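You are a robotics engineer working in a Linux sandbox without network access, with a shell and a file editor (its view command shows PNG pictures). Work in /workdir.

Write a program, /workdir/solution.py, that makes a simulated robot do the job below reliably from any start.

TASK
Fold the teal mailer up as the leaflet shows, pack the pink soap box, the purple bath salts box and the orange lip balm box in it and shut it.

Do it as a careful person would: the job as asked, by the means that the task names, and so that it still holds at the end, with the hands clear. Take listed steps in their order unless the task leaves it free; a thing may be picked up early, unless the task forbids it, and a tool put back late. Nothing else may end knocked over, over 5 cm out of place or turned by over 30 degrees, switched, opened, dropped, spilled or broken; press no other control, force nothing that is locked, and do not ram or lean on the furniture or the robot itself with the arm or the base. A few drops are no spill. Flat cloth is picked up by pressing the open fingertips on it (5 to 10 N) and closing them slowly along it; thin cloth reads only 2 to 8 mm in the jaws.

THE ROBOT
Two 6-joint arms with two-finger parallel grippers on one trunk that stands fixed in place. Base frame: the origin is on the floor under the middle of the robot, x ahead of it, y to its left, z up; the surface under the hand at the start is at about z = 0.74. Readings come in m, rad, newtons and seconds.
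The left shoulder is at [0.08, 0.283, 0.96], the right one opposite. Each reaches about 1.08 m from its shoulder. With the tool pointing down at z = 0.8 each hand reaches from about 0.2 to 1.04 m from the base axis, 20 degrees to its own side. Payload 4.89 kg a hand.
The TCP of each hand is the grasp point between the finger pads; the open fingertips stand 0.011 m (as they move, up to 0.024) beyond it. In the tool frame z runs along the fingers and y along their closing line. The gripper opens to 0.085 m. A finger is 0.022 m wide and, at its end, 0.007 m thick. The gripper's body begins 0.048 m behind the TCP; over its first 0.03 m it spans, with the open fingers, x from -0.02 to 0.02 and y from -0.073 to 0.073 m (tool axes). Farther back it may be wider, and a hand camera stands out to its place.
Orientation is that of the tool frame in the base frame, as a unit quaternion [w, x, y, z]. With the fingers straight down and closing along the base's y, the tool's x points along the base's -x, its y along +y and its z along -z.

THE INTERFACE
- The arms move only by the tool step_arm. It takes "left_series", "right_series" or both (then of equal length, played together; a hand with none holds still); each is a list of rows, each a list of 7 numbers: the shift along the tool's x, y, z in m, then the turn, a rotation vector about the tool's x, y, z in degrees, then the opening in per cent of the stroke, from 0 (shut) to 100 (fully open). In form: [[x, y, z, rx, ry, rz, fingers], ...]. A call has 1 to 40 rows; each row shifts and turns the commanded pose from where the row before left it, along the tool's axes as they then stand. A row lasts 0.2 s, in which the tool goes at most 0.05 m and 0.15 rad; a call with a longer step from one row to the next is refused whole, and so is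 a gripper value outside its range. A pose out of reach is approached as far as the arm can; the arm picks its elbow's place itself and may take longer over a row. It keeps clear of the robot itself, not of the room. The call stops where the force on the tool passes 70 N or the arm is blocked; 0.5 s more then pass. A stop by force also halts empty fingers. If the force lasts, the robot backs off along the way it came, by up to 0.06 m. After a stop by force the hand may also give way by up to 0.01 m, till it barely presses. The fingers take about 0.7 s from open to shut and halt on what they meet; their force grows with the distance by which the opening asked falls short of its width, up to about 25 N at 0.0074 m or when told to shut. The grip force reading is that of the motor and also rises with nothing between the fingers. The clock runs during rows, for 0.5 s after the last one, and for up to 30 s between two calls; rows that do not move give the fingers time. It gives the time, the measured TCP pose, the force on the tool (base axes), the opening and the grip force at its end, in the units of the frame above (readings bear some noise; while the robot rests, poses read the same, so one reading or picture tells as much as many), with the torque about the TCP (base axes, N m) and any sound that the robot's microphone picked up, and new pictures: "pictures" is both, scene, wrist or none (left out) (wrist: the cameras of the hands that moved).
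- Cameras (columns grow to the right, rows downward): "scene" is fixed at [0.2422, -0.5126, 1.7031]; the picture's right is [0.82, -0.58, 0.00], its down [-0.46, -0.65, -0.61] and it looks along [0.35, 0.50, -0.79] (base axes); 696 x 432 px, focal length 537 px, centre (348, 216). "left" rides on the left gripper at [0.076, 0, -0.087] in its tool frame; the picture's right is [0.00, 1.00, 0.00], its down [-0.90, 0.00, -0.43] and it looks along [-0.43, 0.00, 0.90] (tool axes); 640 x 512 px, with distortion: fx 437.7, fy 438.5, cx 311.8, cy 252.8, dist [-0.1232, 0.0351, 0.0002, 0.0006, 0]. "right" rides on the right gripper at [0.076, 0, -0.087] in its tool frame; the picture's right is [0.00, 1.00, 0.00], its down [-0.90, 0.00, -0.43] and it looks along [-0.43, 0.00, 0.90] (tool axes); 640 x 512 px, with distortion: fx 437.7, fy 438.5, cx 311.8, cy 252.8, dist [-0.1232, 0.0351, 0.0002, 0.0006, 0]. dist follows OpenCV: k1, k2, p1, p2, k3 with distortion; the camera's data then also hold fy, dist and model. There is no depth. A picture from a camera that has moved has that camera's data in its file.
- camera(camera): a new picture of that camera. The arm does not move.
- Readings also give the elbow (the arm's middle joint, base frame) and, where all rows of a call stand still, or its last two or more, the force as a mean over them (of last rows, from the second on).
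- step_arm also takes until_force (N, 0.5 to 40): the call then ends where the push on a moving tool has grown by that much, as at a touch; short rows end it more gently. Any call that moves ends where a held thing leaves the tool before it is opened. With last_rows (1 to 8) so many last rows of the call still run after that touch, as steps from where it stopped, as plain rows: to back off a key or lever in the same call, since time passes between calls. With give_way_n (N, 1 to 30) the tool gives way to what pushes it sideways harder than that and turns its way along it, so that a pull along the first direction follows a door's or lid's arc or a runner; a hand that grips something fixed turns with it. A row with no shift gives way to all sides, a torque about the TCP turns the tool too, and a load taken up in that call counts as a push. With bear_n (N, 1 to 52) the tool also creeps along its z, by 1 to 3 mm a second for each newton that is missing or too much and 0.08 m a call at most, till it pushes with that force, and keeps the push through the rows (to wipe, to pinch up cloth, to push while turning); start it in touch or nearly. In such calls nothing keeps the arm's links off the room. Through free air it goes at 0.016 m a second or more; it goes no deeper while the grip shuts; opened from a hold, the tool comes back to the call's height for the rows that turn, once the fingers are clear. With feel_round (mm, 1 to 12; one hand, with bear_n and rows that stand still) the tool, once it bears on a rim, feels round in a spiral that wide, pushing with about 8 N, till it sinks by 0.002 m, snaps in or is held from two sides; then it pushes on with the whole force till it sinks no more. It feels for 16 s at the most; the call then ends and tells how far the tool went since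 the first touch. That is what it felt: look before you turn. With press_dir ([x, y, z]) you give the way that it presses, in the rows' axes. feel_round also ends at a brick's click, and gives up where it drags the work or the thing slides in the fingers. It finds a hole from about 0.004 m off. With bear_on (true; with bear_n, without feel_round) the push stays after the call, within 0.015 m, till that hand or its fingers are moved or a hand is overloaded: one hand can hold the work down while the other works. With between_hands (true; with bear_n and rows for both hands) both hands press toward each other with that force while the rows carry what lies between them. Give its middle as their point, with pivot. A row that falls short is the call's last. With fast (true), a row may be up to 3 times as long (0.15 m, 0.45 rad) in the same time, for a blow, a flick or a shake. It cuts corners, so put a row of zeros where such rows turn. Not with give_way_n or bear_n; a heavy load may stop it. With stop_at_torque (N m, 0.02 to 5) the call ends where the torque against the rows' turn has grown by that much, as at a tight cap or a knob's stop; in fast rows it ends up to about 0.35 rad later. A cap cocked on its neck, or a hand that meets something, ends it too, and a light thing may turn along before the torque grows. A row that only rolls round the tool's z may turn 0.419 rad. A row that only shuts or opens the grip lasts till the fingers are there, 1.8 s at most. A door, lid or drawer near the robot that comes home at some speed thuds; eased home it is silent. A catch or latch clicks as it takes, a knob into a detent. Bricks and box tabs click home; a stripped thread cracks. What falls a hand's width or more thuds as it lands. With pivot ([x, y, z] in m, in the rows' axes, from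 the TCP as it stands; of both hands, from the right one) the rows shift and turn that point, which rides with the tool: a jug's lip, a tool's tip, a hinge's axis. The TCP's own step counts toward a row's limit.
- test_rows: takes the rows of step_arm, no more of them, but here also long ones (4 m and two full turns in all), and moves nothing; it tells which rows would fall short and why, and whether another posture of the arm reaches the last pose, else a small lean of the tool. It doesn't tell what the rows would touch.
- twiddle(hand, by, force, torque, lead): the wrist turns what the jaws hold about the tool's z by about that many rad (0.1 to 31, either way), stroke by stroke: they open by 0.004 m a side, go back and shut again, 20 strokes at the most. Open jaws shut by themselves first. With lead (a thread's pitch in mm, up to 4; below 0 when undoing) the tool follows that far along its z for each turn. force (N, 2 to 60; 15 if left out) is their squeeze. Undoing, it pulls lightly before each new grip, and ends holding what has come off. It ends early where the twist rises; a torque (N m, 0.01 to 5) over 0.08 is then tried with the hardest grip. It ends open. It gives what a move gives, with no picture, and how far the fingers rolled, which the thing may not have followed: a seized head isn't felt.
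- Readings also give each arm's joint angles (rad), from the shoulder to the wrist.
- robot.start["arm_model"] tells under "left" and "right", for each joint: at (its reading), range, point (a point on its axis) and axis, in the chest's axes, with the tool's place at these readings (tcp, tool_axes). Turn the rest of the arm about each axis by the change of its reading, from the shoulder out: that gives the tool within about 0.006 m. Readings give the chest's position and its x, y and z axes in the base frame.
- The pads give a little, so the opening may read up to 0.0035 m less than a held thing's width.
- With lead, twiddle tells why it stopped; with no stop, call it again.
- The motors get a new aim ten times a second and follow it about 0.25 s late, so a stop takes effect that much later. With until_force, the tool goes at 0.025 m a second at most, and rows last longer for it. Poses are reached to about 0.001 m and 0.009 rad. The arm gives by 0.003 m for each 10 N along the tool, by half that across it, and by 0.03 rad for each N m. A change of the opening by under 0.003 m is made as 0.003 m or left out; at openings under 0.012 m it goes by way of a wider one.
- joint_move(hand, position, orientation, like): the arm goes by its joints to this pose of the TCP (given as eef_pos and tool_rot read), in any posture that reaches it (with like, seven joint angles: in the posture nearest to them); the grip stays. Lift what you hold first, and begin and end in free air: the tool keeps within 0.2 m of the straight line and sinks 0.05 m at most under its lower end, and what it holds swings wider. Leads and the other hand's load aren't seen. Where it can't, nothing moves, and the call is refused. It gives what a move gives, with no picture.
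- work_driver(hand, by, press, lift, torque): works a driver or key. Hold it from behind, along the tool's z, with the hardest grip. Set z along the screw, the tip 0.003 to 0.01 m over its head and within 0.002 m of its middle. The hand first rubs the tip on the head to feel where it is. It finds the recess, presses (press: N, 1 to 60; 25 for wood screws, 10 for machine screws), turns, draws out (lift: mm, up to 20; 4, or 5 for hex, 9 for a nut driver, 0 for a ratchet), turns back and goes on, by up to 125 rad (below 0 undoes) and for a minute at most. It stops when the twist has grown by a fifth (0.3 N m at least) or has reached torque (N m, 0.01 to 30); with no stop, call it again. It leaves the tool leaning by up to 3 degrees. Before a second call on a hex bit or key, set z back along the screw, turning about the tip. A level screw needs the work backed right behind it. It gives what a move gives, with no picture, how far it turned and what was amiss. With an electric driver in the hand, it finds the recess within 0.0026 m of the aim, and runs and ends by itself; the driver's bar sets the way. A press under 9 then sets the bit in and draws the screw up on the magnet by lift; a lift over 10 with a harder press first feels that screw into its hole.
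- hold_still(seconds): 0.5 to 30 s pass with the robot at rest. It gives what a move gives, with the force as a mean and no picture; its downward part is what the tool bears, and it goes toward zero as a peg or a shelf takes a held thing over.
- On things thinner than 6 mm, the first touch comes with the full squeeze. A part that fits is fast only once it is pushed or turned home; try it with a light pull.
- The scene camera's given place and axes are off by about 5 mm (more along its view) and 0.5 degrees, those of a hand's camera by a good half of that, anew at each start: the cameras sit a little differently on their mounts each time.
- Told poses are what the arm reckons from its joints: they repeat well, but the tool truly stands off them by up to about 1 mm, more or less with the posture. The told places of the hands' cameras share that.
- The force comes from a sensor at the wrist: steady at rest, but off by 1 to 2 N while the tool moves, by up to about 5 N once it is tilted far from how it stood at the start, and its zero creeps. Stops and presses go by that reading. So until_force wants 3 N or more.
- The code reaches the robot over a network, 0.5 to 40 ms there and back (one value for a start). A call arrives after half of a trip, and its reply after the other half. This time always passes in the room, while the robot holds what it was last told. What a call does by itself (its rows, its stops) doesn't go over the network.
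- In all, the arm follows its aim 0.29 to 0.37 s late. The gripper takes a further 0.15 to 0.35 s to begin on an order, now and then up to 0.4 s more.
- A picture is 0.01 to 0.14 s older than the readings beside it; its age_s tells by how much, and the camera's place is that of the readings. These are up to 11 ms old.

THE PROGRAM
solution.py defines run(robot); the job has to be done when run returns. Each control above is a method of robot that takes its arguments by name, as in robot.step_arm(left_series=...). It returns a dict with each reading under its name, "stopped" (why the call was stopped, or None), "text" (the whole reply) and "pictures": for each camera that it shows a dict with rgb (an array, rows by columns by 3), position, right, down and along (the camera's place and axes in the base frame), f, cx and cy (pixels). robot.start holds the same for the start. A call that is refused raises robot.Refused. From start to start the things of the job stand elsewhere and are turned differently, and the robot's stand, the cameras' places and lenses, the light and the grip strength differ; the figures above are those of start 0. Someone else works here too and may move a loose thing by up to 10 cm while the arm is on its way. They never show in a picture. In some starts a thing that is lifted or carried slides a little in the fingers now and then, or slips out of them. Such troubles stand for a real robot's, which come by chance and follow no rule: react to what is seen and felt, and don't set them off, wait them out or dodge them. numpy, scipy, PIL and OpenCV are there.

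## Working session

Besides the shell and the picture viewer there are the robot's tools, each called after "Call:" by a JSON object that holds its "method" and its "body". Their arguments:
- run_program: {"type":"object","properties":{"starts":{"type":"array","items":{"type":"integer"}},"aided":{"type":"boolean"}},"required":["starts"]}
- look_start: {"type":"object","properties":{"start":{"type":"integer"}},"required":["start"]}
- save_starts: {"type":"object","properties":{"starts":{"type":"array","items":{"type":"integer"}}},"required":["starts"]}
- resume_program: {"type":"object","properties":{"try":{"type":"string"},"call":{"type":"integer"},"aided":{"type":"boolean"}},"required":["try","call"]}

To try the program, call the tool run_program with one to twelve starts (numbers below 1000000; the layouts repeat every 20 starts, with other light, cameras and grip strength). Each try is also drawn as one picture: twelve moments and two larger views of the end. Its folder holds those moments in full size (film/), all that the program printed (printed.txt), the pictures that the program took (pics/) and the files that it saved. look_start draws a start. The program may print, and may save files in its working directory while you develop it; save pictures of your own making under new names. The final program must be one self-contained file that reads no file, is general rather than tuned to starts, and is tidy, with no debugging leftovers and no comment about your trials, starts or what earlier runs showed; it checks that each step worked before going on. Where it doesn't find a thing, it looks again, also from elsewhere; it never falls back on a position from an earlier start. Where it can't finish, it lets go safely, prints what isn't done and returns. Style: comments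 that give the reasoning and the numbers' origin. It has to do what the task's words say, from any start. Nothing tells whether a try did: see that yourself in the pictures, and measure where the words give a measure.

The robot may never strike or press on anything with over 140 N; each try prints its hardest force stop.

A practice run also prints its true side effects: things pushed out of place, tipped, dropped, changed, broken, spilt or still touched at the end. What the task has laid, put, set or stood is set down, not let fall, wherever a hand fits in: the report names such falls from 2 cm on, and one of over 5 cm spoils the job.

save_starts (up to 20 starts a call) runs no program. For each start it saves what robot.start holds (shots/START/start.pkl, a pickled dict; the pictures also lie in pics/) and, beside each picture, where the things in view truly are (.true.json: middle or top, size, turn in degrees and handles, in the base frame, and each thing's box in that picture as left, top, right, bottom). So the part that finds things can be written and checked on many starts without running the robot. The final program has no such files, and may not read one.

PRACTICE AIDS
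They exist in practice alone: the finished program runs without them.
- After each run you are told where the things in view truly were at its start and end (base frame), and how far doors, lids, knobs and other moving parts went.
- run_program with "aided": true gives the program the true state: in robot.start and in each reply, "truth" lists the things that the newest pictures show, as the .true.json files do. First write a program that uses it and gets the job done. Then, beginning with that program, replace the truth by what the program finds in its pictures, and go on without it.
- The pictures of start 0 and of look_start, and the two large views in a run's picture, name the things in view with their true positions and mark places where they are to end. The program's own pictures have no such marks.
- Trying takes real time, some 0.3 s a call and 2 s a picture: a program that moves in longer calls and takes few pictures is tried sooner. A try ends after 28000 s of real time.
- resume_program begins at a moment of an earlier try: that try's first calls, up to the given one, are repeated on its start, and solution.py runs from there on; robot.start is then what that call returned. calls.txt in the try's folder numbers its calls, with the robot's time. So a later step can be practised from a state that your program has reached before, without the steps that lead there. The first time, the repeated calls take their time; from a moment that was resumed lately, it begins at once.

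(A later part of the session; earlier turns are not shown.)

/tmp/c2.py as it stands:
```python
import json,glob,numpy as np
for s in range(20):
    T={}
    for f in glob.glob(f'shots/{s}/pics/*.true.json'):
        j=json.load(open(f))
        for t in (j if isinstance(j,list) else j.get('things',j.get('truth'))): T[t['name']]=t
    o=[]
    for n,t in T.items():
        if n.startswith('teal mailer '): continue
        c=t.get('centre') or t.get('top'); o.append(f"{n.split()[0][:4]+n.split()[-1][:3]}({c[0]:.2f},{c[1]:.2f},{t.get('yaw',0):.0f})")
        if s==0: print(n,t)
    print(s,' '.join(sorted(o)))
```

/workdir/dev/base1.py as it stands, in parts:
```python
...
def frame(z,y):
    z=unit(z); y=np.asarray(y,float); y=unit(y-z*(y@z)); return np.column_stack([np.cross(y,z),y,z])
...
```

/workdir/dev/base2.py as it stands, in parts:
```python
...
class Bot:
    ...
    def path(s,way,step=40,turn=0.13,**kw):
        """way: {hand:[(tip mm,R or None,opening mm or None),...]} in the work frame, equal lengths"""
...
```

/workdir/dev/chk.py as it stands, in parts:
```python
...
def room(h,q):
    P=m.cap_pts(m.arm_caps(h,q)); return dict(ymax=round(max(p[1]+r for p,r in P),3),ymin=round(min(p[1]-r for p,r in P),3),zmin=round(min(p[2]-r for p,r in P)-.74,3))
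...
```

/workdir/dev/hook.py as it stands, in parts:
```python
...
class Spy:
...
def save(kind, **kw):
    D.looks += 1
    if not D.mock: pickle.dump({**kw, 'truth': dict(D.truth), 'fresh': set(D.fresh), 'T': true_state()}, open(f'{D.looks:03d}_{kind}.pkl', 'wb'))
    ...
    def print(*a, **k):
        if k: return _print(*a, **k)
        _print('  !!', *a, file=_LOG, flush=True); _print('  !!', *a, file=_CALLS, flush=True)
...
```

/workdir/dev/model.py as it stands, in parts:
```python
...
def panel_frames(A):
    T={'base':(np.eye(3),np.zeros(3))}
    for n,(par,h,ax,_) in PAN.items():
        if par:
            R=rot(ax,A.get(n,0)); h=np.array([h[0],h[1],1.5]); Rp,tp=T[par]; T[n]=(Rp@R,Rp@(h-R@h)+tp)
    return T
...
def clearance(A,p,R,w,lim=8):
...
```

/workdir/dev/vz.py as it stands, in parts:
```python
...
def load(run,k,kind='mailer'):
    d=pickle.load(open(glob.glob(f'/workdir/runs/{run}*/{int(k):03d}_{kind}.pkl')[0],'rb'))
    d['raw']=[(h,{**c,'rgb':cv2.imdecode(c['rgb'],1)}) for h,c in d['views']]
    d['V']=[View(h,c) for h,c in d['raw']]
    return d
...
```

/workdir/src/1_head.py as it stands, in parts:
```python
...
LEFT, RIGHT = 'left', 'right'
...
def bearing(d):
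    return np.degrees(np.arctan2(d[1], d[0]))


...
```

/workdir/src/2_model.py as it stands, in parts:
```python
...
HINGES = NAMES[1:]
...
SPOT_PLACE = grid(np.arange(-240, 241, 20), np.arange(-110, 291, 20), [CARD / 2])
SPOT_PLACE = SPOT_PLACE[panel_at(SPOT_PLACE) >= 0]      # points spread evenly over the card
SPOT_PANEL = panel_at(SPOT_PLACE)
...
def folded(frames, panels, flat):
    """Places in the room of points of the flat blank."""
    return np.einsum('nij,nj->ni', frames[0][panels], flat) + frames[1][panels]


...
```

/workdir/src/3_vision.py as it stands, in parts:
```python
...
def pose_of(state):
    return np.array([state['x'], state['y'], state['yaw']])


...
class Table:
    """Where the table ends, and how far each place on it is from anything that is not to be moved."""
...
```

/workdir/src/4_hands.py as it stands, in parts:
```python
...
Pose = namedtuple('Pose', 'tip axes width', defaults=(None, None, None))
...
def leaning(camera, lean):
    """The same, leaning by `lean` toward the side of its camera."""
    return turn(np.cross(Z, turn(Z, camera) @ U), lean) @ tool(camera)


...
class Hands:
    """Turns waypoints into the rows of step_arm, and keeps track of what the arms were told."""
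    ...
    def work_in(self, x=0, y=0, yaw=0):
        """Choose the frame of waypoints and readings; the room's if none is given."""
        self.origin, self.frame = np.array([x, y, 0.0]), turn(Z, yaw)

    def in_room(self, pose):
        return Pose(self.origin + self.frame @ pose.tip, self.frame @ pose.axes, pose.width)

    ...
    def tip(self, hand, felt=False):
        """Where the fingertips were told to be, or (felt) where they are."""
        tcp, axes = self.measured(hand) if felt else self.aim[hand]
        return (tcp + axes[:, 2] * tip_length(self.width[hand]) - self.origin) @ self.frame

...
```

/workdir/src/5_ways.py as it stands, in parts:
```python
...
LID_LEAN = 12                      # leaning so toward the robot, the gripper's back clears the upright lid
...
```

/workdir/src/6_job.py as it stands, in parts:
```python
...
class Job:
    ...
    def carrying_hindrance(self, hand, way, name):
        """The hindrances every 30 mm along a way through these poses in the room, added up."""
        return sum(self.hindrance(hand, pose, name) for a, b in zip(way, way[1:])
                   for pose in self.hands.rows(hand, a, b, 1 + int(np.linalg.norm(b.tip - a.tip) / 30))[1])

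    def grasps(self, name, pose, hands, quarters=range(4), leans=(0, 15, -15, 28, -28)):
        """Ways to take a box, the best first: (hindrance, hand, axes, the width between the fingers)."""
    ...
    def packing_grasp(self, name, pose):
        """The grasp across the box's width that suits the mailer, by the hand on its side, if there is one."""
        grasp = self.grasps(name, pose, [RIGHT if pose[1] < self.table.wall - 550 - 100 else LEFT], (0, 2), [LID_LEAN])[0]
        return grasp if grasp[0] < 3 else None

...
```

```bash
cd /workdir; ls runs/069_start22 runs/069_start22/pics | head -120; cat runs/069_start22/log.txt | head -40
```

```text
runs/069_start22:
001_mailer.pkl
002_item.pkl
003_item.pkl
004_item.pkl
005_item.pkl
006_job.pkl
006_mailer.pkl
007_job.pkl
007_mailer.pkl
008_job.pkl
008_mailer.pkl
009_job.pkl
009_mailer.pkl
010_job.pkl
010_mailer.pkl
011_job.pkl
011_mailer.pkl
012_job.pkl
012_mailer.pkl
013_job.pkl
013_mailer.pkl
014_again.pkl
015_job.pkl
015_mailer.pkl
016_again.pkl
017_job.pkl
017_mailer.pkl
018_again.pkl
019_card.pkl
020_job.pkl
020_mailer.pkl
021_again.pkl
022_card.pkl
023_job.pkl
023_mailer.pkl
024_item.pkl
025_item.pkl
026_job.pkl
026_mailer.pkl
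027_item.pkl
028_item.pkl
029_item.pkl
030_job.pkl
030_mailer.pkl
031_item.pkl
032_item.pkl
033_job.pkl
033_mailer.pkl
034_item.pkl
035_item.pkl
036_job.pkl
036_mailer.pkl
037_item.pkl
038_item.pkl
039_job.pkl
039_mailer.pkl
040_item.pkl
041_item.pkl
042_job.pkl
042_mailer.pkl
calls.txt
film
film.png
log.txt
moves.txt
pics
printed.txt
solution.py

runs/069_start22/pics:
000_left.json
000_left.png
000_right.json
000_right.png
000_scene.json
000_scene.png
002_left.json
002_left.png
003_right.json
003_right.png
005_left.json
005_left.png
006_right.json
006_right.png
009_left.json
009_left.png
010_right.json
010_right.png
014_left.json
014_left.png
028_left.json
028_left.png
029_right.json
029_right.png
042_left.json
042_left.png
043_right.json
043_right.png
045_left.json
045_left.png
046_right.json
046_right.png
049_left.json
049_left.png
050_right.json
050_right.png
053_left.json
053_left.png
054_right.json
054_right.png
056_left.json
056_left.png
057_right.json
057_right.png
083_left.json
083_left.png
084_right.json
084_right.png
096_left.json
  look 1 (resume 7) 2.5s (510.4 196.0 -92.6) err(-0.6 3.0 0.3)
  item 2 purple span 600: (717.1 -2.6 139.6) err(0.1 3.4 -0.4)
  item 3 orange span 600: (665.4 -87.1 6.3) err(0.4 3.9 0.3)
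  item 4 pink span 600: (620.1 475.3 168.8) err(-1.9 -3.7 1.8)
table front 400 wall 580 places [[545.0, 110.0, -90.0], [510.0, 160.0, -90.0], [545.0, 20.0, -90.0]]
== bring the mailer into reach [9] 6s
  item 5 purple span 130: (715.7 -8.5 139.7) err(-1.3 -2.5 -0.3)
  pick purple right span 46 cam 140 lean 0 at (715.7 -8.5 139.7)
    held w45.6 f8.6
  look 6 (resume 21) 0.5s (507.9 195.7 -92.5) err(-3.1 2.7 0.5)
  drag (507.9 195.7 -92.5) -> (545.0 110.0 -90.0)
  look 7 (resume 32) 0.5s (550.5 123.8 -90.9) err(-2.5 3.8 0.2)
== calibrate the cameras [34] 62s
  mounts (1.3 3.1 -7.3 -0.1 -0.1 0.4 -0.4 -0.3 -4.0 0.0 -0.6 0.3) True
  look 8 (resume 44) 0.6s (552.6 120.0 -91.3) err(-0.4 -0.0 -0.3)
== fold the front wall up [46] 78s
  look 9 (resume 64) 2.1s (553.0 120.0 -91.5) err(0.0 0.0 -0.5) F=78
== bring the mailer into reach [66] 133s
  drag (553.0 120.0 -91.5) -> (510.0 160.0 -90.0)
  look 10 (resume 75) 0.7s (510.3 156.9 -91.6) err(0.3 -0.1 -0.6)
== fold the back wall up [77] 154s
  look 11 (resume 108) 4.1s (507.3 155.7 -91.8) err(0.3 -0.3 -0.8) B=38 flap=15
== fold the back wall up [110] 229s
  look 12 (resume 123) 2.8s (505.5 153.7 -91.9) err(0.5 -0.3 -0.8) B=76 lid=8
== bring the mailer into reach [125] 274s
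  drag (505.5 153.7 -91.9) -> (545.0 20.0 -90.0)
  look 13 (resume 135) 1.5s (552.5 37.2 -86.6) err(0.5 0.2 -0.6) B=70
== fold the right ears in [137] 299s
  again 14 moved(-0.5 0.1 0.5) err(-0.0 0.4 -0.1)
  look 15 (resume 155) 3.7s (550.3 38.6 -86.5) err(-0.7 -0.4 -0.5) F=72 B=69(-3) lid=7(+4) RBe=81 RFe=82
== fold the left ears in [157] 343s
  again 16 moved(-2.6 -1.4 -1.0) err(-3.3 -1.8 -1.5)
  look 17 (resume 175) 4.3s (550.9 36.6 -86.7) err(0.9 -0.4 -0.7) F=70 B=71 lid=7 LBe=81 LFe=84
== lock the right wall [177] 389s
  again 18 moved(-0.3 0.6 0.4) err(0.6 0.2 -0.2)
  card_at 19 -1.00
    [226] 526s press_home: R(89.6 12.0 12.2) F(3.2 -2.5 50.8) w9.7 | M(-1 2 1) F=87 Rt=87 Ri=94 heard: click, click
  look 20 (resume 232) 7.0s (549.5 35.9 -85.8) err(1.5 -0.1 0.2) F=88 B=91 lid=0 Ro=90 Ri=179 RBe=90 RFe=90
== lock the left wall [234] 537s
  again 21 moved(1.9 -2.1 1.7) err(-0.5 -0.3 -0.4)
```

```bash
cd /workdir; ls runs/069_start22/pics | tail -42 | grep png | tr '\n' ' '; sed -n 286,296p runs/069_start22/calls.txt | cut -c1-200; grep -n "^\[29[0-2]\]\|\[29[0-2]\]" runs/069_start22/moves.txt | cut -c1-250;  grep -n "\[28[6-9]\]\|\[29[0-1]\]" runs/069_start34/moves.txt | cut -c1-250; sed -n '/^class Hands/,$p' src/4_hands.py
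```

```text
298_left.png 313_left.png 314_right.png 317_right.png 329_left.png 330_right.png 333_right.png 339_left.png 340_right.png 343_right.png 350_left.png 351_right.png 354_right.png 360_left.png 361_right.png 364_right.png 370_left.png 371_right.png 375_right.png 381_left.png 382_right.png 286 661.8 s step_arm
287 664.6 s step_arm
288 664.7 s camera
289 665.8 s step_arm
290 669.7 s step_arm
291 670.7 s step_arm
292 673.0 s step_arm
293 675.0 s step_arm
294 675.0 s camera
295 675.1 s camera
296 678.0 s step_arm
301:[290] 670s pick: R(666.6 -90.4 39.4) F(1.1 -0.9 20.8) w54.7 |  
302:[291] 671s pick: R(665.6 -90.8 42.6) F(0.8 -0.6 0.4) w54.7 |  stopped in row 3 (right hand): the force on the tool changed by as much as 
304:[292] 673s withdraw: R(659.7 -88.3 265.9) F(0.6 0.0 0.3) w54.7 |  
293:[286] 693s pick: R(770.0 -78.3 13.0) F(-0.3 0.5 0.3) w70.0 |  
294:[287] 694s pick: R(770.0 -78.2 13.0) F(-0.2 0.6 0.1) w45.5 |  
298:[288] 701s carry: R(36.9 -13.1 97.6) F(0.4 -0.3 -0.8) w45.5 | M(-87 -80 -49) lid=5 Rw=1 
299:[289] 702s carry: R(37.9 -12.3 93.5) F(0.3 -0.0 -0.2) w45.5 | M(-88 -80 -49) stopped in row 3 (right hand): the force on the tool changed by as much as 
301:[290] 709s carry: R(122.5 161.0 36.9) F(-0.8 0.1 -0.5) w45.5 | M(-89 -79 -49) 
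303:[291] 711s carry: R(124.4 161.7 7.5) F(-0.6 0.4 0.1) w45.5 | M(-89 -79 -49) 
class Hands:
    """Turns waypoints into the rows of step_arm, and keeps track of what the arms were told."""

    def __init__(self, robot):
        self.robot, self.reading = robot, robot.start
        self.clicked = False
        self.width = {hand: min(self.opening(hand), STROKE) for hand in SIDE}
        self.aim = {hand: self.measured(hand) for hand in SIDE}
        self.work_in()

    def work_in(self, x=0, y=0, yaw=0):
        """Choose the frame of waypoints and readings; the room's if none is given."""
        self.origin, self.frame = np.array([x, y, 0.0]), turn(Z, yaw)

    def in_room(self, pose):
        return Pose(self.origin + self.frame @ pose.tip, self.frame @ pose.axes, pose.width)

    def measured(self, hand):
        return (np.asarray(self.reading[hand + '_eef_pos']) * 1000 - TABLE * Z,
                Rotation.from_quat(np.roll(self.reading[hand + '_tool_rot'], -1)).as_matrix())

    def opening(self, hand):
        return self.reading[hand + '_width'] * 1000

    def force(self, hand):
        return self.reading[hand + '_force'] @ self.frame

    def tip(self, hand, felt=False):
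        """Where the fingertips were told to be, or (felt) where they are."""
        tcp, axes = self.measured(hand) if felt else self.aim[hand]
        return (tcp + axes[:, 2] * tip_length(self.width[hand]) - self.origin) @ self.frame

    def rows(self, hand, start, goal, count):
        """Rows from one pose (in the room) to the next, and the pose after each."""
        swing, roll = self.split_turn(hand, start.axes, goal.axes)
        rows, poses = [], [start]
        for share in np.arange(1, count + 1) / count:
            old = poses[-1]
            new = Pose(start.tip + share * (goal.tip - start.tip),
                       turn(swing, share) @ start.axes @ turn(Z, roll * share),
                       start.width + share * (goal.width - start.width))
            shift = (self.tcp(new) - self.tcp(old)) @ old.axes / 1000
            spin = Rotation.from_matrix(old.axes.T @ new.axes).as_rotvec(degrees=True)
            rows.append([*shift.tolist(), *spin.tolist(), float(np.clip(100 * new.width / STROKE, 0, 100))])
            poses.append(new)
        return rows, poses[1:]

    @staticmethod
    def tcp(pose):
        return pose.tip - pose.axes[:, 2] * tip_length(pose.width)

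    @staticmethod
    def split_turn(hand, start, goal):
        """A turn as a swing of the tool's axis and a roll about it. The last joint ends where the
        camera points ahead and a little inward, so the roll goes the way that does not pass there."""
        swing = swing_between(start[:, 2], goal[:, 2])
        roll = bearing((turn(swing, 1) @ start).T @ goal[:, 0])
        middle = 180 + 30 * SIDE[hand]
        before, after = (nearest(bearing(turn(swing_between(axes[:, 2], -Z), 1) @ axes[:, 0]), middle, 360)
                         for axes in (start, goal))
        return swing, nearest(roll, before - after, 360)

    def move(self, hand, way, **options):
        return self.move_both({hand: way}, **options)

    def move_both(self, ways, step=40, bear=None, stay=False, touch=None, carrying=False):
        """Go through the waypoints, at most `step` a row. bear: (force, direction) to press with
        meanwhile, and to stay with afterwards. touch: force at which to stop; tells whether it did."""
        now = {hand: Pose(self.origin + self.frame @ self.tip(hand), self.aim[hand][1], self.width[hand])
               for hand in ways}
        rows, poses, legs = {hand: [] for hand in ways}, {hand: [] for hand in ways}, []
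        for leg in range(max(map(len, ways.values()))):
            goals, count = {}, 1
            for hand, way in ways.items():
                old, (tip, axes, width) = now[hand], way[min(leg, len(way) - 1)]
                new = goals[hand] = Pose(old.tip if tip is None else self.origin + self.frame @ tip,
                                         old.axes if axes is None else self.frame @ axes,
                                         old.width if width is None else width)
                swing, roll = self.split_turn(hand, old.axes, new.axes)
                angle, length = np.hypot(np.linalg.norm(swing), roll), np.linalg.norm(new.tip - old.tip)
                travel = length + 0.45 * angle + abs(tip_length(new.width) - tip_length(old.width))
                # A row may move the TCP by 50 mm and turn it by 8.6 degrees. Sinking by 18 mm a row,
                # the arm stops softly enough on anything that should not be there.
                sinking = old.tip[2] - new.tip[2] if new.tip[2] < 200 else 0
                count = max(count, int(np.ceil(max(length / step, angle / 8, travel / 48, sinking / 18) - 1e-6)))
            for hand in ways:
                more_rows, more_poses = self.rows(hand, now[hand], goals[hand], count)
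                rows[hand] += more_rows
                poses[hand] += more_poses
            now, legs = goals, legs + [leg] * count

        options = {'until_force': touch} if touch else {}
        if bear:
            axes = self.aim[next(iter(ways))][1]
            options = {'bear_n': bear[0], 'press_dir': (self.frame @ bear[1] @ axes).tolist(), 'bear_on': stay}
        for first in range(0, len(legs), 40):
            self.call(self.robot.step_arm, **{hand + '_series': rows[hand][first:first + 40] for hand in ways},
                      **options)
            stopped = self.reading['stopped'] or ''
            fell_short = 'as far as' in self.reading['text']
            row = re.search(r'row (\d+)', stopped)
            last = min(first + (int(row[1]) if row else 40), len(legs)) - 1
            for hand in ways:
                pose = poses[hand][last]
                self.aim[hand], self.width[hand] = (self.tcp(pose), pose.axes), pose.width
            for hand in SIDE if stopped else ways:
                self.correct_aim(hand, always=bool(bear or stopped or fell_short))
            if 'left the tool' in stopped and not carrying:     # card that came off the fingers
                rest = {hand: way[min(legs[last], len(way) - 1):] for hand, way in ways.items()}
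                rest = {hand: [Pose(way[0].tip, *self.kept(ways[hand], legs[last]))] + way[1:]
                        for hand, way in rest.items()}
                return self.move_both(rest, step, bear, stay, touch)
            if touch and stopped and 'left the tool' not in stopped:
                return True
            if stopped or fell_short:
                raise Blocked(stopped or 'out of reach')
        return False

    @staticmethod
    def kept(way, leg):
        """The axes and the opening that hold at a waypoint."""
        return [next((pose[k] for pose in way[leg::-1] if pose[k] is not None), None) for k in (1, 2)]

    def correct_aim(self, hand, always):
        """Pressing and stops shift the arm's aim. It lies beyond the measured pose by the arm's give:
        0.18 mm a newton across the tool and twice that along it."""
        tcp, axes = self.measured(hand)
        force = np.asarray(self.reading[hand + '_force'])
        aim, (told, told_axes) = tcp - 0.18 * (force + axes[:, 2] * (axes[:, 2] @ force)), self.aim[hand]
        free = np.linalg.norm(force) < 3
        askew = np.degrees(Rotation.from_matrix(told_axes.T @ axes).magnitude()) > (1 if free else 4)
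        self.aim[hand] = (aim if always or (free and np.linalg.norm(aim - told) > 1.5) else told,
                          axes if askew else told_axes)

    def call(self, control, **arguments):
        self.reading = control(**arguments)
        self.clicked |= 'click' in self.reading['text']

    def grip(self, hand, width):
        self.call(self.robot.step_arm, **{hand + '_series': [[0] * 6 + [100 * min(width, STROKE) / STROKE]]})
        self.width[hand] = min(width, STROKE)

    def press(self, hand, force, rows=4, direction=-Z, stay=True):
        self.move(hand, [Pose()] * rows, bear=(force, direction), stay=stay)

    def wait(self, seconds):
        self.call(self.robot.hold_still, seconds=seconds)

    def hold(self, hand, place, axes, width, force=35, brace=0):
        """Press the fingertips on the card at place, and keep them there. The arm's give also pushes
        them sideways, which would make the card creep: that push is taken out, or set to brace (N, along v)."""
        tip = place + (width / 2 * abs(axes[2, 1]) + 11 * abs(axes[2, 0])) * Z    # the lowest corner touches
        self.move(hand, [Pose(tip + 32 * Z - 8 * V * (width == 0), axes, width)])
        if self.move(hand, [Pose(tip + 4 * Z)], step=5, touch=15):
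            raise Blocked('the holding hand met something above its place')
        self.press(hand, force)
        for _ in range(2):
            aside = self.force(hand) * (1, 1, 0) + brace * V
            if np.linalg.norm(aside) < 2.5:
                break
            self.move(hand, [Pose(self.tip(hand) + aside / 4), Pose(), Pose()], bear=(force, -Z), stay=True)

    def rising(self, hand, height):
        """Waypoints that first take all load off the fingertips and then go straight up."""
        tip = self.tip(hand, felt=True)
        return [Pose(tip + Z), Pose(tip + 5 * Z), Pose(tip + max(height - tip[2], 5) * Z)]

    def picture(self, hand):
        return View(hand, self.robot.camera(camera=hand)['pictures'][hand])
```

```bash
cd /workdir; ls runs/069_start34/pics | grep png | tr '\n' ' ' | cut -c1-1500; echo; ls runs/069_start34/film; sed -n 290,303p runs/069_start34/moves.txt | cut -c1-250; python3 -c "
from PIL import Image
import glob
a=Image.open('runs/069_start22/pics/333_right.png'); b=Image.open('runs/069_start22/pics/330_right.png')
im=Image.new('RGB',(1280,512)); im.paste(a,(0,0)); im.paste(b,(640,0)); im.save('/tmp/a.png')"
```

```text
000_left.png 000_right.png 000_scene.png 002_left.png 003_right.png 005_left.png 006_right.png 009_left.png 010_right.png 014_left.png 029_left.png 030_right.png 043_left.png 044_right.png 046_left.png 047_right.png 050_left.png 051_right.png 054_left.png 055_right.png 057_left.png 058_right.png 072_left.png 073_right.png 098_left.png 099_right.png 111_left.png 112_right.png 150_left.png 151_right.png 168_left.png 169_right.png 180_left.png 181_right.png 189_right.png 203_left.png 204_right.png 211_left.png 225_left.png 226_right.png 233_right.png 249_right.png 287_left.png 288_right.png 296_left.png 311_left.png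 326_left.png 327_right.png 330_right.png 343_left.png 344_right.png 354_left.png 355_right.png 358_right.png 371_left.png 372_right.png 381_left.png 382_right.png 385_right.png 398_left.png 399_right.png 409_left.png 410_right.png 413_right.png 424_left.png 425_right.png 435_left.png 436_right.png 439_left.png 441_left.png 442_right.png 444_left.png 445_right.png 447_left.png 448_right.png 451_left.png 453_left.png 454_right.png 456_left.png 457_right.png 459_left.png 460_right.png 464_left.png 466_left.png 467_right.png 469_left.png 470_right.png 472_left.png 473_right.png 483_left.png 484_right.png 486_left.png 487_right.png 490_left.png 491_right.png 493_left.png 494_right.png 496_left.png 497_right.png 499_left.png 500_right.png 502_left.png 503_right.png 

00_0s.png
01_41s.png
02_81s.png
03_120s.png
04_178s.png
05_254s.png
06_321s.png
07_451s.png
08_628s.png
09_779s.png
10_915s.png
11_1030s.png
  pick purple right span 46 cam 52 lean -12 at (769.9 -78.4 52.3)
[284] 684s step_aside: L(420.6 310.5 300.6) F(-0.5 0.1 -0.2) |  
[285] 691s pick: R(769.7 -77.9 27.8) F(-0.1 0.6 0.2) w70.0 |  
[286] 693s pick: R(770.0 -78.3 13.0) F(-0.3 0.5 0.3) w70.0 |  
[287] 694s pick: R(770.0 -78.2 13.0) F(-0.2 0.6 0.1) w45.5 |  
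    held w45.5 f9.1
    ~ teal mailer (-88.0 77.0 1.0) turn -49 tilt 0 call 288
    ~ purple bath salts box (-185.0 66.0 90.0) turn 134 tilt 18 call 288
[288] 701s carry: R(36.9 -13.1 97.6) F(0.4 -0.3 -0.8) w45.5 | M(-87 -80 -49) lid=5 Rw=1 
[289] 702s carry: R(37.9 -12.3 93.5) F(0.3 -0.0 -0.2) w45.5 | M(-88 -80 -49) stopped in row 3 (right hand): the force on the tool changed by as much as 
    ~ purple bath salts box (184.0 -63.0 -56.0) turn -134 tilt 0 call 290
[290] 709s carry: R(122.5 161.0 36.9) F(-0.8 0.1 -0.5) w45.5 | M(-89 -79 -49) 
    ~ purple bath salts box (1.0 -2.0 -30.0) turn 0 tilt 0 call 291
[291] 711s carry: R(124.4 161.7 7.5) F(-0.6 0.4 0.1) w45.5 | M(-89 -79 -49) 
```

View /tmp/a.png

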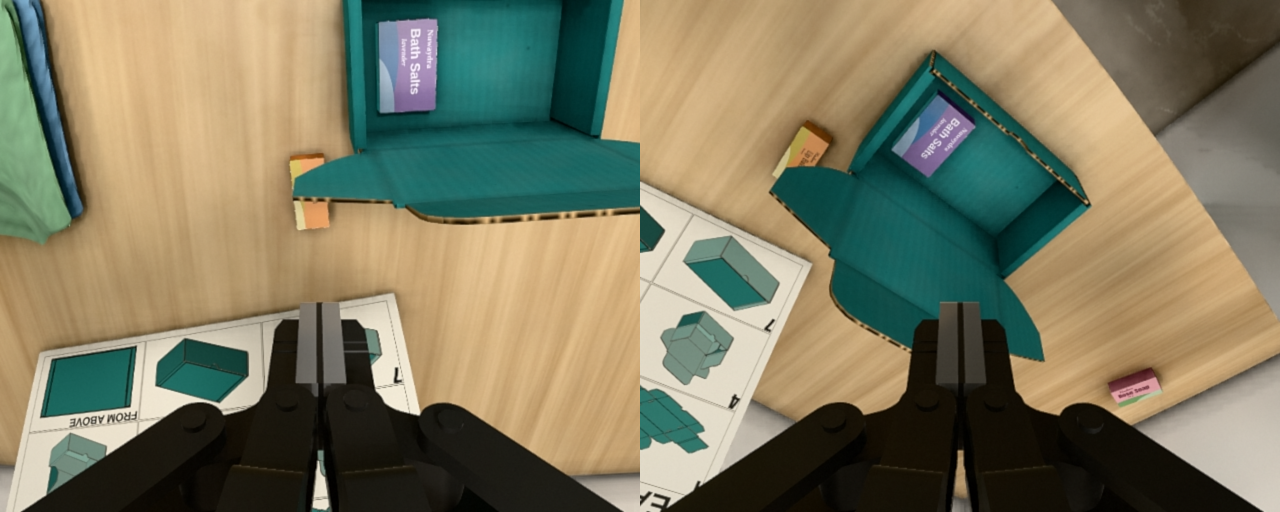

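```bash
cd /workdir; python3 -c "
from PIL import Image
a=Image.open('runs/069_start34/pics/330_right.png'); b=Image.open('runs/069_start34/film/08_628s.png').resize((800,512))
im=Image.new('RGB',(1440,512)); im.paste(a,(0,0)); im.paste(b,(640,0)); im.save('/tmp/a.png')"; sed -n '/^class Table/,$p' src/3_vision.py; grep -n "SPOT_\|def carried\|def folded" src/2_model.py; sed -n '/^class Job/,/def look(/p' src/6_job.py; head -30 runs/069_start34/log.txt
```

```text
class Table:
    """Where the table ends, and how far each place on it is from anything that is not to be moved."""
    X, Y = np.arange(150, 1200, 5.0), np.arange(-700, 800, 5.0)

    def __init__(self, views, state, boxes):
        cells = grid(self.X, self.Y, [0])
        shape = len(self.X), len(self.Y)
        wood = np.any([view.pick(view.wood, view.project(cells, state)) for view in views], 0)
        wood = cv2.morphologyEx(np.uint8(wood).reshape(shape), cv2.MORPH_OPEN, np.ones((5, 5)))
        # The blank and the boxes, with their shadows, lie on table as well.
        flat = (cells - (state['x'], state['y'], 0)) @ turn(Z, state['yaw'])
        covered = cv2.dilate(np.uint8(panel_at(flat) >= 0).reshape(shape), np.ones((7, 7)))
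        for pose in boxes:
            covered |= (np.hypot(cells[:, 0] - pose[0], cells[:, 1] - pose[1]) < 65).reshape(shape)
        labels = cv2.connectedComponents(wood | covered)[1]
        free = labels == np.argmax(np.bincount(labels[covered > 0]))
        wood = free & (wood > 0)

        self.front = np.percentile(self.X[wood.argmax(0)[wood.any(0)]], 30)
        self.wall = np.percentile(self.Y[::-1][wood[:, ::-1].argmax(1)[wood.any(1)]], 70)
        # Before the front edge there is air: the blank may hang over it, the fingers pass.
        free |= (self.X < self.front + 20)[:, None]
        free &= self.Y < self.wall
        self.room = 5 * (cv2.distanceTransform(np.uint8(free), cv2.DIST_L2, 5)
                         - cv2.distanceTransform(np.uint8(~free), cv2.DIST_L2, 5))

    def clearance(self, points):
        return View.pick(self.room, (points[..., 1::-1] - (self.Y[0], self.X[0])) / 5)


73:SPOT_PLACE = grid(np.arange(-240, 241, 20), np.arange(-110, 291, 20), [CARD / 2])
74:SPOT_PLACE = SPOT_PLACE[panel_at(SPOT_PLACE) >= 0]      # points spread evenly over the card
75:SPOT_PANEL = panel_at(SPOT_PLACE)
91:def folded(frames, panels, flat):
class Job:
    def __init__(self, robot):
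        self.hands = Hands(robot)
        self.state = {'x': 600, 'y': 150, 'yaw': 0, **dict.fromkeys(HINGES, 0.0), **dict.fromkeys(MOUNT_SPREAD, 0.0)}
        self.expected = {}          # what the last attempt should have changed
        self.free = set()           # hinges that have been worked on, and that no locked wall holds
        self.locked = set()         # sides whose wall has clicked home
        self.views = []             # the newest pictures of the mailer
        self.loose = {}             # boxes on the table: x, y, yaw in the room
        self.packed = {}            # boxes in the mailer: u, v, yaw in its frame
        self.table = None
        self.last_look = None       # the arms' readings at that time: while they stand, nothing has been moved
        self.calibrated = False

    def stages(self):
        """Lists of steps, in the leaflet's order."""
        def folding(name, hinge, least, attempt, *arguments):
            return Step(name, lambda: self.state[hinge] > least or Lid(self.state).tucked, lambda: attempt(*arguments))

        def placing(place, *slack):
            return Step('bring the mailer into reach', lambda: self.is_at(place, *slack) or Lid(self.state).tucked,
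                        lambda: self.bring_to(place), 10)

        def for_sides(make):
            return [make(side) for side in (RIGHT, LEFT)]

        front, back, sides = self.work_places()
        lid_up = Step('raise the lid', lambda: Lid(self.state).angle < 17 or Lid(self.state).tucked, self.raise_lid)
        return [
            [placing(front), Step('calibrate the cameras', lambda: self.calibrated, self.calibrate),
             folding('fold the front wall up', 'front wall', 66, self.fold_front)],
            [placing(back), folding('fold the back wall up', 'back wall', 66, self.fold_back)],
            [placing(sides, 30, 9),
             *for_sides(lambda side: Step(f'fold the {side} ears in', lambda: not self.open_ears(side),
                                          lambda: self.fold_ears(side))),
             *for_sides(lambda side: Step(f'lock the {side} wall', lambda: side in self.locked,
                                          lambda: self.fold_side(side)))],
            [lid_up, placing(sides, 60, 15),
             *(Step(f'pack the {name}', lambda name=name: name in self.packed, lambda name=name: self.pack(name))
               for name in ITEMS)],
            [lid_up, placing(sides, 60, 15),
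             *for_sides(lambda side: folding(f'fold the {side} wing in', side + ' wing', 81, self.fold_wing, side)),
             folding('fold the flap in', 'flap', 40, self.fold_flap),
             Step('shut the lid', lambda: Lid(self.state).angle > 85, self.shut_lid)]]

    def work_through(self, stage):
        """Attempt the first step that is not done and look at the outcome, until the last one is done."""
        tries = Counter()
        while not stage[-1].done():
            step = next(step for step in stage if not step.done())
            tries[step.name] += 1
            if tries[step.name] > step.tries:
                raise GiveUp(f'could not {step.name}')
            self.expected = {}
            self.hands.work_in(*pose_of(self.state))
            try:
                step.attempt()
            except Blocked as why:
                print(f'{step.name}: {why}')
            self.look()

    # -------------------------------------------------------------- looking

    def pictures(self, aims):
        """Move the hands' cameras; aims gives (target, eye) in the room for each hand."""
        self.hands.work_in()
        try:
            self.hands.move_both({hand: [looking_at(*aim), Pose()] for hand, aim in aims.items()})
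        except Blocked:
            pass                    # a picture tells its camera's place, wherever the hand has got to
        return [self.hands.picture(hand) for hand in aims]

    def overview(self, shift=0):
        """Pictures of the whole table from 490 mm, each hand on its own side and well off the left wall."""
        views = []
        for x, tilt in ((380, 5), (600, 10), (800, 22)):
            targets = {LEFT: np.array([x + shift, 300, 0]), RIGHT: np.array([x + shift, -170 + 2 * shift, 0])}
            views += self.pictures({hand: (target, target + 490 * (cos(tilt) * Z - sin(tilt) * U))
                                    for hand, target in targets.items()})
        return views

    def survey(self):
        for shift in (0, 50, -40):
            views = self.overview(shift)
            if self.find_mailer(views, 340, 180) and all([self.find_box(name, views, (650, 50), 600) for name in ITEMS]):
                self.table = Table(views, self.state, self.loose.values())
                return
        raise GiveUp('could not find the mailer and the three boxes')

    def withdraw(self):
        """Let go, and lift both hands straight up."""
        hands = self.hands
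        for hand in SIDE:           # fingers that press on the card are spread a little too, but hold nothing
            pressing = hands.width[hand] > 20 and hands.force(hand)[2] > 15
            if hands.opening(hand) > hands.width[hand] + 2 and not pressing:
                hands.grip(hand, hands.opening(hand) + 16)
        for _ in range(3):
            low = [hand for hand in SIDE if hands.tip(hand, felt=True)[2] < CLEAR - 15]
            try:
                if low:
                    hands.move_both({hand: hands.rising(hand, CLEAR) for hand in low})
                return
            except Blocked as why:
                print(f'lifting the hands: {why}')

    def look(self):
  look 1 (resume 7) 2.9s (664.9 238.6 -93.6) err(0.9 -2.4 0.4)
  item 2 purple span 600: (733.2 -49.6 97.2) err(-1.8 -1.6 0.2)
  item 3 orange span 600: (951.5 -44.1 18.1) err(-1.5 -2.1 0.1)
  item 4 pink span 600: (860.1 500.6 135.5) err(-0.9 -4.4 0.5)
table front 490 wall 580 places [[635.0, 110.0, -90.0], [535.0, 160.0, -90.0], [590.0, 20.0, -90.0]]
== bring the mailer into reach [9] 6s
  item 5 purple span 130: (736.7 -50.1 97.5) err(1.7 -2.1 0.5)
  pick purple right span 46 cam 97 lean 0 at (736.7 -50.1 97.5)
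    held w45.5 f8.7
  look 6 (resume 21) 0.6s (663.3 238.4 -93.8) err(-0.7 -2.6 0.2)
  drag (663.3 238.4 -93.8) -> (635.0 110.0 -90.0)
  look 7 (resume 32) 0.5s (638.3 129.0 -90.7) err(-0.7 -2.0 0.1)
== calibrate the cameras [34] 69s
  mounts (1.3 -1.1 -2.3 -0.2 0.2 0.6 1.5 0.1 0.3 -0.1 -0.0 0.1) True
  look 8 (resume 44) 0.5s (638.0 131.2 -90.9) err(-1.0 0.2 0.1)
== bring the mailer into reach [46] 86s
  drag (638.0 131.2 -90.9) -> (635.0 110.0 -90.0)
  look 9 (resume 55) 0.5s (637.4 114.3 -89.9) err(-0.6 0.3 0.1)
== fold the front wall up [57] 106s
  look 10 (resume 75) 1.9s (637.0 114.9 -90.0) err(-1.0 0.9 -0.0) F=78
== bring the mailer into reach [77] 162s
  drag (637.0 114.9 -90.0) -> (535.0 160.0 -90.0)
  look 11 (resume 86) 0.5s (527.2 162.1 -90.7) err(0.2 1.1 -0.7)
== fold the back wall up [88] 187s
  look 12 (resume 119) 4.3s (522.7 159.6 -90.4) err(-0.3 0.6 -0.4) B=36 lid=4 flap=13
== fold the back wall up [121] 264s
  look 13 (resume 134) 3.4s (521.1 158.0 -90.6) err(-0.9 1.0 -0.6) B=77 lid=8
== bring the mailer into reach [136] 308s
  drag (521.1 158.0 -90.6) -> (590.0 20.0 -90.0)
  look 14 (resume 145) 1.3s (603.9 28.1 -84.2) err(0.9 1.1 -0.3) B=70
```

View /tmp/a.png

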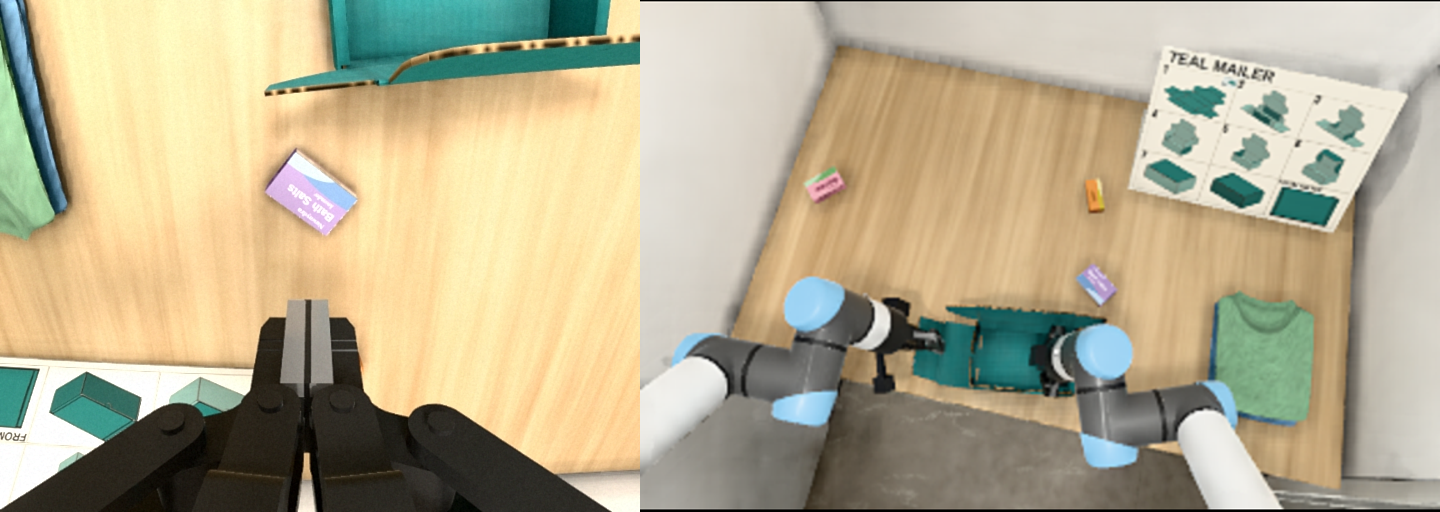

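```bash
cd /workdir; sed -n 60,100p src/2_model.py; grep -n "def leaning" -A8 src/*.py; grep -n "LID_LEAN" src/*.py | head -3; cat dev/c2.py | head -30; grep -n "job.pkl\|_job" dev/hook.py
```

```text
        corners = np.c_[panel.outline, np.full(len(panel.outline), CARD / 2)]
        for a, b in zip(corners, np.roll(corners, -1, 0)):
            count, along = max(1, int(np.linalg.norm(b - a) / spacing)), unit(b - a)
            for place in a + np.outer((np.arange(count) + 0.5) / count, b - a):
                beyond = panel_at(place + 1.5 * np.cross(along, Z))
                joined = beyond >= 0 and (PANELS[NAMES[beyond]].parent == NAMES[index]
                                          or panel.parent == NAMES[beyond])
                rows.append((index, place, along, max(index, beyond) if joined else 0))
    return [np.array(column) for column in zip(*rows)]


EDGE_PANEL, EDGE_PLACE, EDGE_ALONG, EDGE_HINGE = outline_samples()
EDGE_SPLIT = np.flatnonzero(np.diff(EDGE_PANEL)) + 1    # where the next panel's outline begins
SPOT_PLACE = grid(np.arange(-240, 241, 20), np.arange(-110, 291, 20), [CARD / 2])
SPOT_PLACE = SPOT_PLACE[panel_at(SPOT_PLACE) >= 0]      # points spread evenly over the card
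SPOT_PANEL = panel_at(SPOT_PLACE)


def panel_frames(state):
    """Rotation and shift that take each panel from the flat blank to its place in the room."""
    turns, shifts = [turn(Z, state['yaw'])], [np.array([state['x'], state['y'], 0.0])]
    for name in HINGES:
        panel = PANELS[name]
        parent = NAMES.index(panel.parent)
        fold = turn((panel.outward[1], -panel.outward[0], 0), state[name])
        hinge = panel.hinge * panel.outward + CARD / 2 * Z
        turns.append(turns[parent] @ fold)
        shifts.append(turns[parent] @ (hinge - fold @ hinge) + shifts[parent])
    return np.array(turns), np.array(shifts)


def folded(frames, panels, flat):
    """Places in the room of points of the flat blank."""
    return np.einsum('nij,nj->ni', frames[0][panels], flat) + frames[1][panels]


def behind_card(frames, eye, points, own=-1):
    """Which points a panel (other than their own) hides from the eye."""
    turns, shifts = frames
    start = np.einsum('kji,kj->ki', turns, eye - shifts)[:, None]
    way = (points - eye) @ turns
src/4_hands.py:27:def leaning(camera, lean):
src/4_hands.py-28-    """The same, leaning by `lean` toward the side of its camera."""
src/4_hands.py-29-    return turn(np.cross(Z, turn(Z, camera) @ U), lean) @ tool(camera)
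src/4_hands.py-30-
src/4_hands.py-31-
src/4_hands.py-32-def looking_at(target, eye):
src/4_hands.py-33-    """The shut hand with its camera at eye. The part of the picture that the fingers leave free has
src/4_hands.py-34-    its middle 17 degrees off the tool's axis; the target is put there."""
src/4_hands.py-35-    back = np.subtract(eye, target)
src/5_ways.py:59:LID_LEAN = 12                      # leaning so toward the robot, the gripper's back clears the upright lid
src/5_ways.py:63:def side_pose(side, place, tilt, width, lean=LID_LEAN):
src/5_ways.py:108:    return side_pose(side, inner + width / 2 * flat_dir(-tilt), tilt, width, np.interp(roll, (133, 160), (LID_LEAN, PALM_LEAN)))
import sys; sys.path.insert(0,'/workdir/dev')
import glob, model as m
exec(''.join(open(f).read()+'\n' for f in sorted(glob.glob('/workdir/src/*.py'))))
def H(p): return (p.tip+p.axes[:,2]*(24.2-tip_length(p.width)),p.axes,p.width)
def clr(A,p,lim=8): return m.clearance(A,*H(p),lim)
83:    if self.table: pickle.dump((D.stage, D.n, D.last_move, {k: v for k, v in vars(self).items() if k not in ('hands', 'views', 'table', 'last_look')}, {**vars(self.table), 'room': np.int8(np.clip(self.table.room, -60, 127))}), open(f'{D.looks:03d}_job.pkl', 'wb'))
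```

```bash
cd /workdir; cat > dev/pk.py <<'EOF'
import sys, pickle, glob
sys.path.insert(0,'/workdir/dev')
exec(''.join(open(f).read()+'\n' for f in sorted(glob.glob('/workdir/src/*.py'))))
def job_of(path):
    _,_,_,v,t = pickle.load(open(path,'rb'))
    j = Job.__new__(Job); vars(j).update(v); j.table = Table.__new__(Table); vars(j.table).update(t); j.table.room=j.table.room.astype(float)
    j.hands = Hands.__new__(Hands); j.hands.work_in(*pose_of(j.state)); return j
EOF
cat > /tmp/t.py <<'EOF'
exec(open('/workdir/dev/pk.py').read())
j=job_of('/workdir/runs/069_start34/024_job.pkl'); name='purple bath salts box'
print({k:round(v) for k,v in j.state.items() if k in HINGES or k in('x','y','yaw')})
pose=np.array([769.9,-78.4,52.3]); j.loose[name]=pose
for g in j.grasps(name,pose,[RIGHT],(0,2),[LID_LEAN]): print(g[0], bearing(g[2][:,0]))
_,hand,axes,span=j.packing_grasp(name,pose); hands=j.hands
start=(np.array([*pose[:2],6])-hands.origin)@hands.frame; side=1
first, level = Pose(start + 30 * Z, hands.frame.T @ axes, 43), leaning(-90, LID_LEAN)
last=Pose(np.array([250 * side, -15, first.tip[2]]), level, first.width)
print(start)
for wide in (max(250, abs(start[0])), 200):
  for dv in (0,-50,50,-100):
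    way=[first, first._replace(tip=np.array([side * wide, start[1] + dv, first.tip[2]])), last]
    print(wide,dv,j.carrying_hindrance(hand,[hands.in_room(p) for p in way],name))
card=folded(panel_frames(j.state), SPOT_PANEL, SPOT_PLACE); c=(card-hands.origin)@hands.frame
print(c[c[:,0]>100].round())
print([ (y, j.table.clearance(np.array([680.,y]))) for y in range(-150,-320,-20)])
EOF
python3 /tmp/t.py; sed -n 1,27p src/4_hands.py; cat dev/model.py | sed -n 1,60p
```

```text
{'x': 595, 'y': 26, 'yaw': -83, 'front wall': 89, 'back wall': 90, 'lid': 0, 'flap': 14, 'left outer wall': 90, 'left wall top': 89, 'left inner wall': 91, 'left back ear': 90, 'left front ear': 90, 'left wing': 0, 'right outer wall': 90, 'right wall top': 90, 'right inner wall': 90, 'right back ear': 90, 'right front ear': 90, 'right wing': 0}
0 52.29999999999999
10.0 -127.70000000000002
[123.85946165 161.63246009   6.        ]
250 0 567.5
250 -50 484.04251417546413
250 50 676.5
250 -100 376.18909219791516
200 0 508.16559661848
200 -50 399.13230764358195
200 50 651.354084709872
200 -100 318.21759540181074
[[100.  56. 135.]
 [120.  56.  95.]
 [120.  56. 115.]
 [120.  56. 135.]
 [120.  56. 155.]]
[(-150, np.float64(25.0)), (-170, np.float64(25.0)), (-190, np.float64(25.0)), (-210, np.float64(25.0)), (-230, np.float64(31.0)), (-250, np.float64(46.0)), (-270, np.float64(45.0)), (-290, np.float64(25.0)), (-310, np.float64(5.0))]
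# ------------------------------------------------------------------ moving the hands

# A waypoint: the point between the fingertips' ends, the tool's axes, the opening. None: as before.
Pose = namedtuple('Pose', 'tip axes width', defaults=(None, None, None))
STROKE = 85.0


def tip_length(width):
    """From the TCP to the fingertips' ends. The fingers swing on 57.3 mm links, which gives the
    told 11 mm when open and 24 mm when shut."""
    return np.sqrt(57.3 ** 2 - (width / 2 - 5.4) ** 2) - 32.7


def swing_between(a, b):
    """The shortest rotation vector (degrees) that takes direction a to direction b."""
    across = np.cross(a, b)
    return unit(across) * np.degrees(np.arctan2(np.linalg.norm(across), a @ b))


def tool(camera, lean_u=0, lean_v=0):
    """Axes of a tool that points down, its camera toward the bearing `camera`, its upper end leaning
    toward +u and +v. The fingers close across the camera's bearing."""
    down = -unit(np.array([np.tan(np.radians(lean_u)), np.tan(np.radians(lean_v)), 1]))
    return turn(swing_between(-Z, down), 1) @ turn(Z, camera) @ np.diag([1.0, -1.0, -1.0])


def leaning(camera, lean):
"""Offline geometry: mailer panels, gripper boxes, arm capsules (mm in the mailer frame unless said)."""
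import numpy as np, cv2, pickle
from scipy.spatial.transform import Rotation as Rot
def rot(ax,deg): ax=np.asarray(ax,float); return Rot.from_rotvec(ax/np.linalg.norm(ax)*np.radians(deg)).as_matrix()
def rect(a,b,c,d): return [(a,c),(b,c),(b,d),(a,d)]
PAN={'base':(None,None,None,rect(-93,93,-56.5,56.5)),
 'F':('base',(0,-56.5),(-1,0,0),rect(-91,91,-121.5,-56.5)),'B':('base',(0,56.5),(1,0,0),rect(-91,91,56.5,121.5)),
 'lid':('B',(0,121.5),(1,0,0),rect(-83,83,121.5,231)),
 'tuck':('lid',(0,231),(1,0,0),[(-77.5,231),(77.5,231),(77.5,268),(71,283.5),(56,290),(-56,290),(-71,283.5),(-77.5,268)])}
for n,s in(('L',-1),('R',1)):
    m=lambda P:[(s*a,b) for a,b in P]; ax=(0,-s,0)
    PAN[n+'o']=('base',(s*93,0),ax,m(rect(93,158.3,-58,58)))
    PAN[n+'t']=(n+'o',(s*158.3,0),ax,m(rect(158.3,165.3,-54,54)))
    PAN[n+'i']=(n+'t',(s*165.3,0),ax,m([(165.3,-54),(228.7,-51),(228.7,51),(165.3,54)]))
    ear=[(90,60),(139,60),(142.5,64),(142.5,103.7),(117,118),(90,119.5)]
    PAN[n+'Be']=('B',(s*90,0),ax,m(ear)); PAN[n+'Fe']=('F',(s*90,0),ax,m([(a,-b) for a,b in ear]))
    PAN[n+'w']=('lid',(s*82,0),ax,m([(82,124),(92,125.5),(102,130),(112,138),(124,151),(138,171),(138,204.6),(82,224.5)]))
def panel_frames(A):
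    T={'base':(np.eye(3),np.zeros(3))}
    for n,(par,h,ax,_) in PAN.items():
        if par:
            R=rot(ax,A.get(n,0)); h=np.array([h[0],h[1],1.5]); Rp,tp=T[par]; T[n]=(Rp@R,Rp@(h-R@h)+tp)
    return T
PTS={}
for n,v in PAN.items():
    P=np.array(v[3],float); pts=[]
    for a,b in zip(P,np.roll(P,-1,0)):
        k=int(np.linalg.norm(b-a)/2.5)+1; pts+=[a+(b-a)*i/k for i in range(k)]
    for x in np.arange(P[:,0].min(),P[:,0].max(),5):
        for y in np.arange(P[:,1].min(),P[:,1].max(),5):
            if cv2.pointPolygonTest(P.astype('f4'),(float(x),float(y)),False)>0: pts.append(np.array([x,y]))
    PTS[n]=np.c_[np.array(pts),np.full(len(pts),1.5)]
def tipz(w): return 11+np.sqrt(57.3**2-(w/2-5.4)**2)-43.7
def grip_boxes(w):
    """(name, centre, axes, half) in the tool frame with origin at the closed tip (24.2 mm past the TCP)."""
    B=[]; t=tipz(w)-24.2; I=np.eye(3)
    def seg(name,a,b,hx,r):
        a=np.array([0,*a]);b=np.array([0,*b]);d=(b-a)/np.linalg.norm(b-a)
        B.append((name,(a+b)/2,np.column_stack([[1,0,0],np.cross(d,[1,0,0]),d]),np.array([hx,r,np.linalg.norm(b-a)/2+r*0.6])))
    for s,nm in((1,'+'),(-1,'-')):
        y=w/2
        B.append(('pad'+nm,np.array([0,s*(y+3),t-18.7]),I,np.array([11,3,18.7])))
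        B.append(('fol'+nm,np.array([0,s*(y+9),t-26]),I,np.array([7,4,20])))
        seg('fol2'+nm,(s*(y+8),t-43),(s*(y+26),t-50),9,6.5)
        ang=np.arcsin((y-5.4)/57.3); k=(np.radians(40.3)-ang)
        ky,kz=30.6+31.5*np.cos(k)+4.1*np.sin(k),-108+31.5*np.sin(k)-4.1*np.cos(k)
        seg('coup'+nm,(s*(y+26),t-50),(s*ky,kz),14,6.5)
        seg('drv'+nm,(s*30.6,-108),(s*ky,kz),8,7)
        seg('link'+nm,(s*(y+7.5),t-44),(s*12.7,-101.5),19.5,6)
    B.append(('palm',np.array([0,0,-95]),I,np.array([15,32,25])))
    for a in (0,30,60): B.append(('body',np.array([0,0,-200]),rot([0,0,1],a),np.array([38,10.2,82]))); B.append(('body',np.array([0,0,-200]),rot([0,0,1],a+90),np.array([38,10.2,82])))
    B.append(('conn',np.array([-42,0,-122]),I,np.array([13,17,21])))
    B.append(('cam',np.array([83,0,-121]),rot([0,1,0],-25),np.array([13,17,13])))
    B.append(('camarm',np.array([55,0,-134]),rot([0,1,0],-25),np.array([22,6,4])))
    return B
def dist_boxes(P,p,R,w):
    Q=(P-p)@R; out={}
    for n,c,A,h in grip_boxes(w):
        q=np.abs((Q-c)@A)-h; d=np.linalg.norm(np.maximum(q,0),axis=1)+np.minimum(q.max(1),0)
        out[n]=np.minimum(out.get(n,1e9),d)
```

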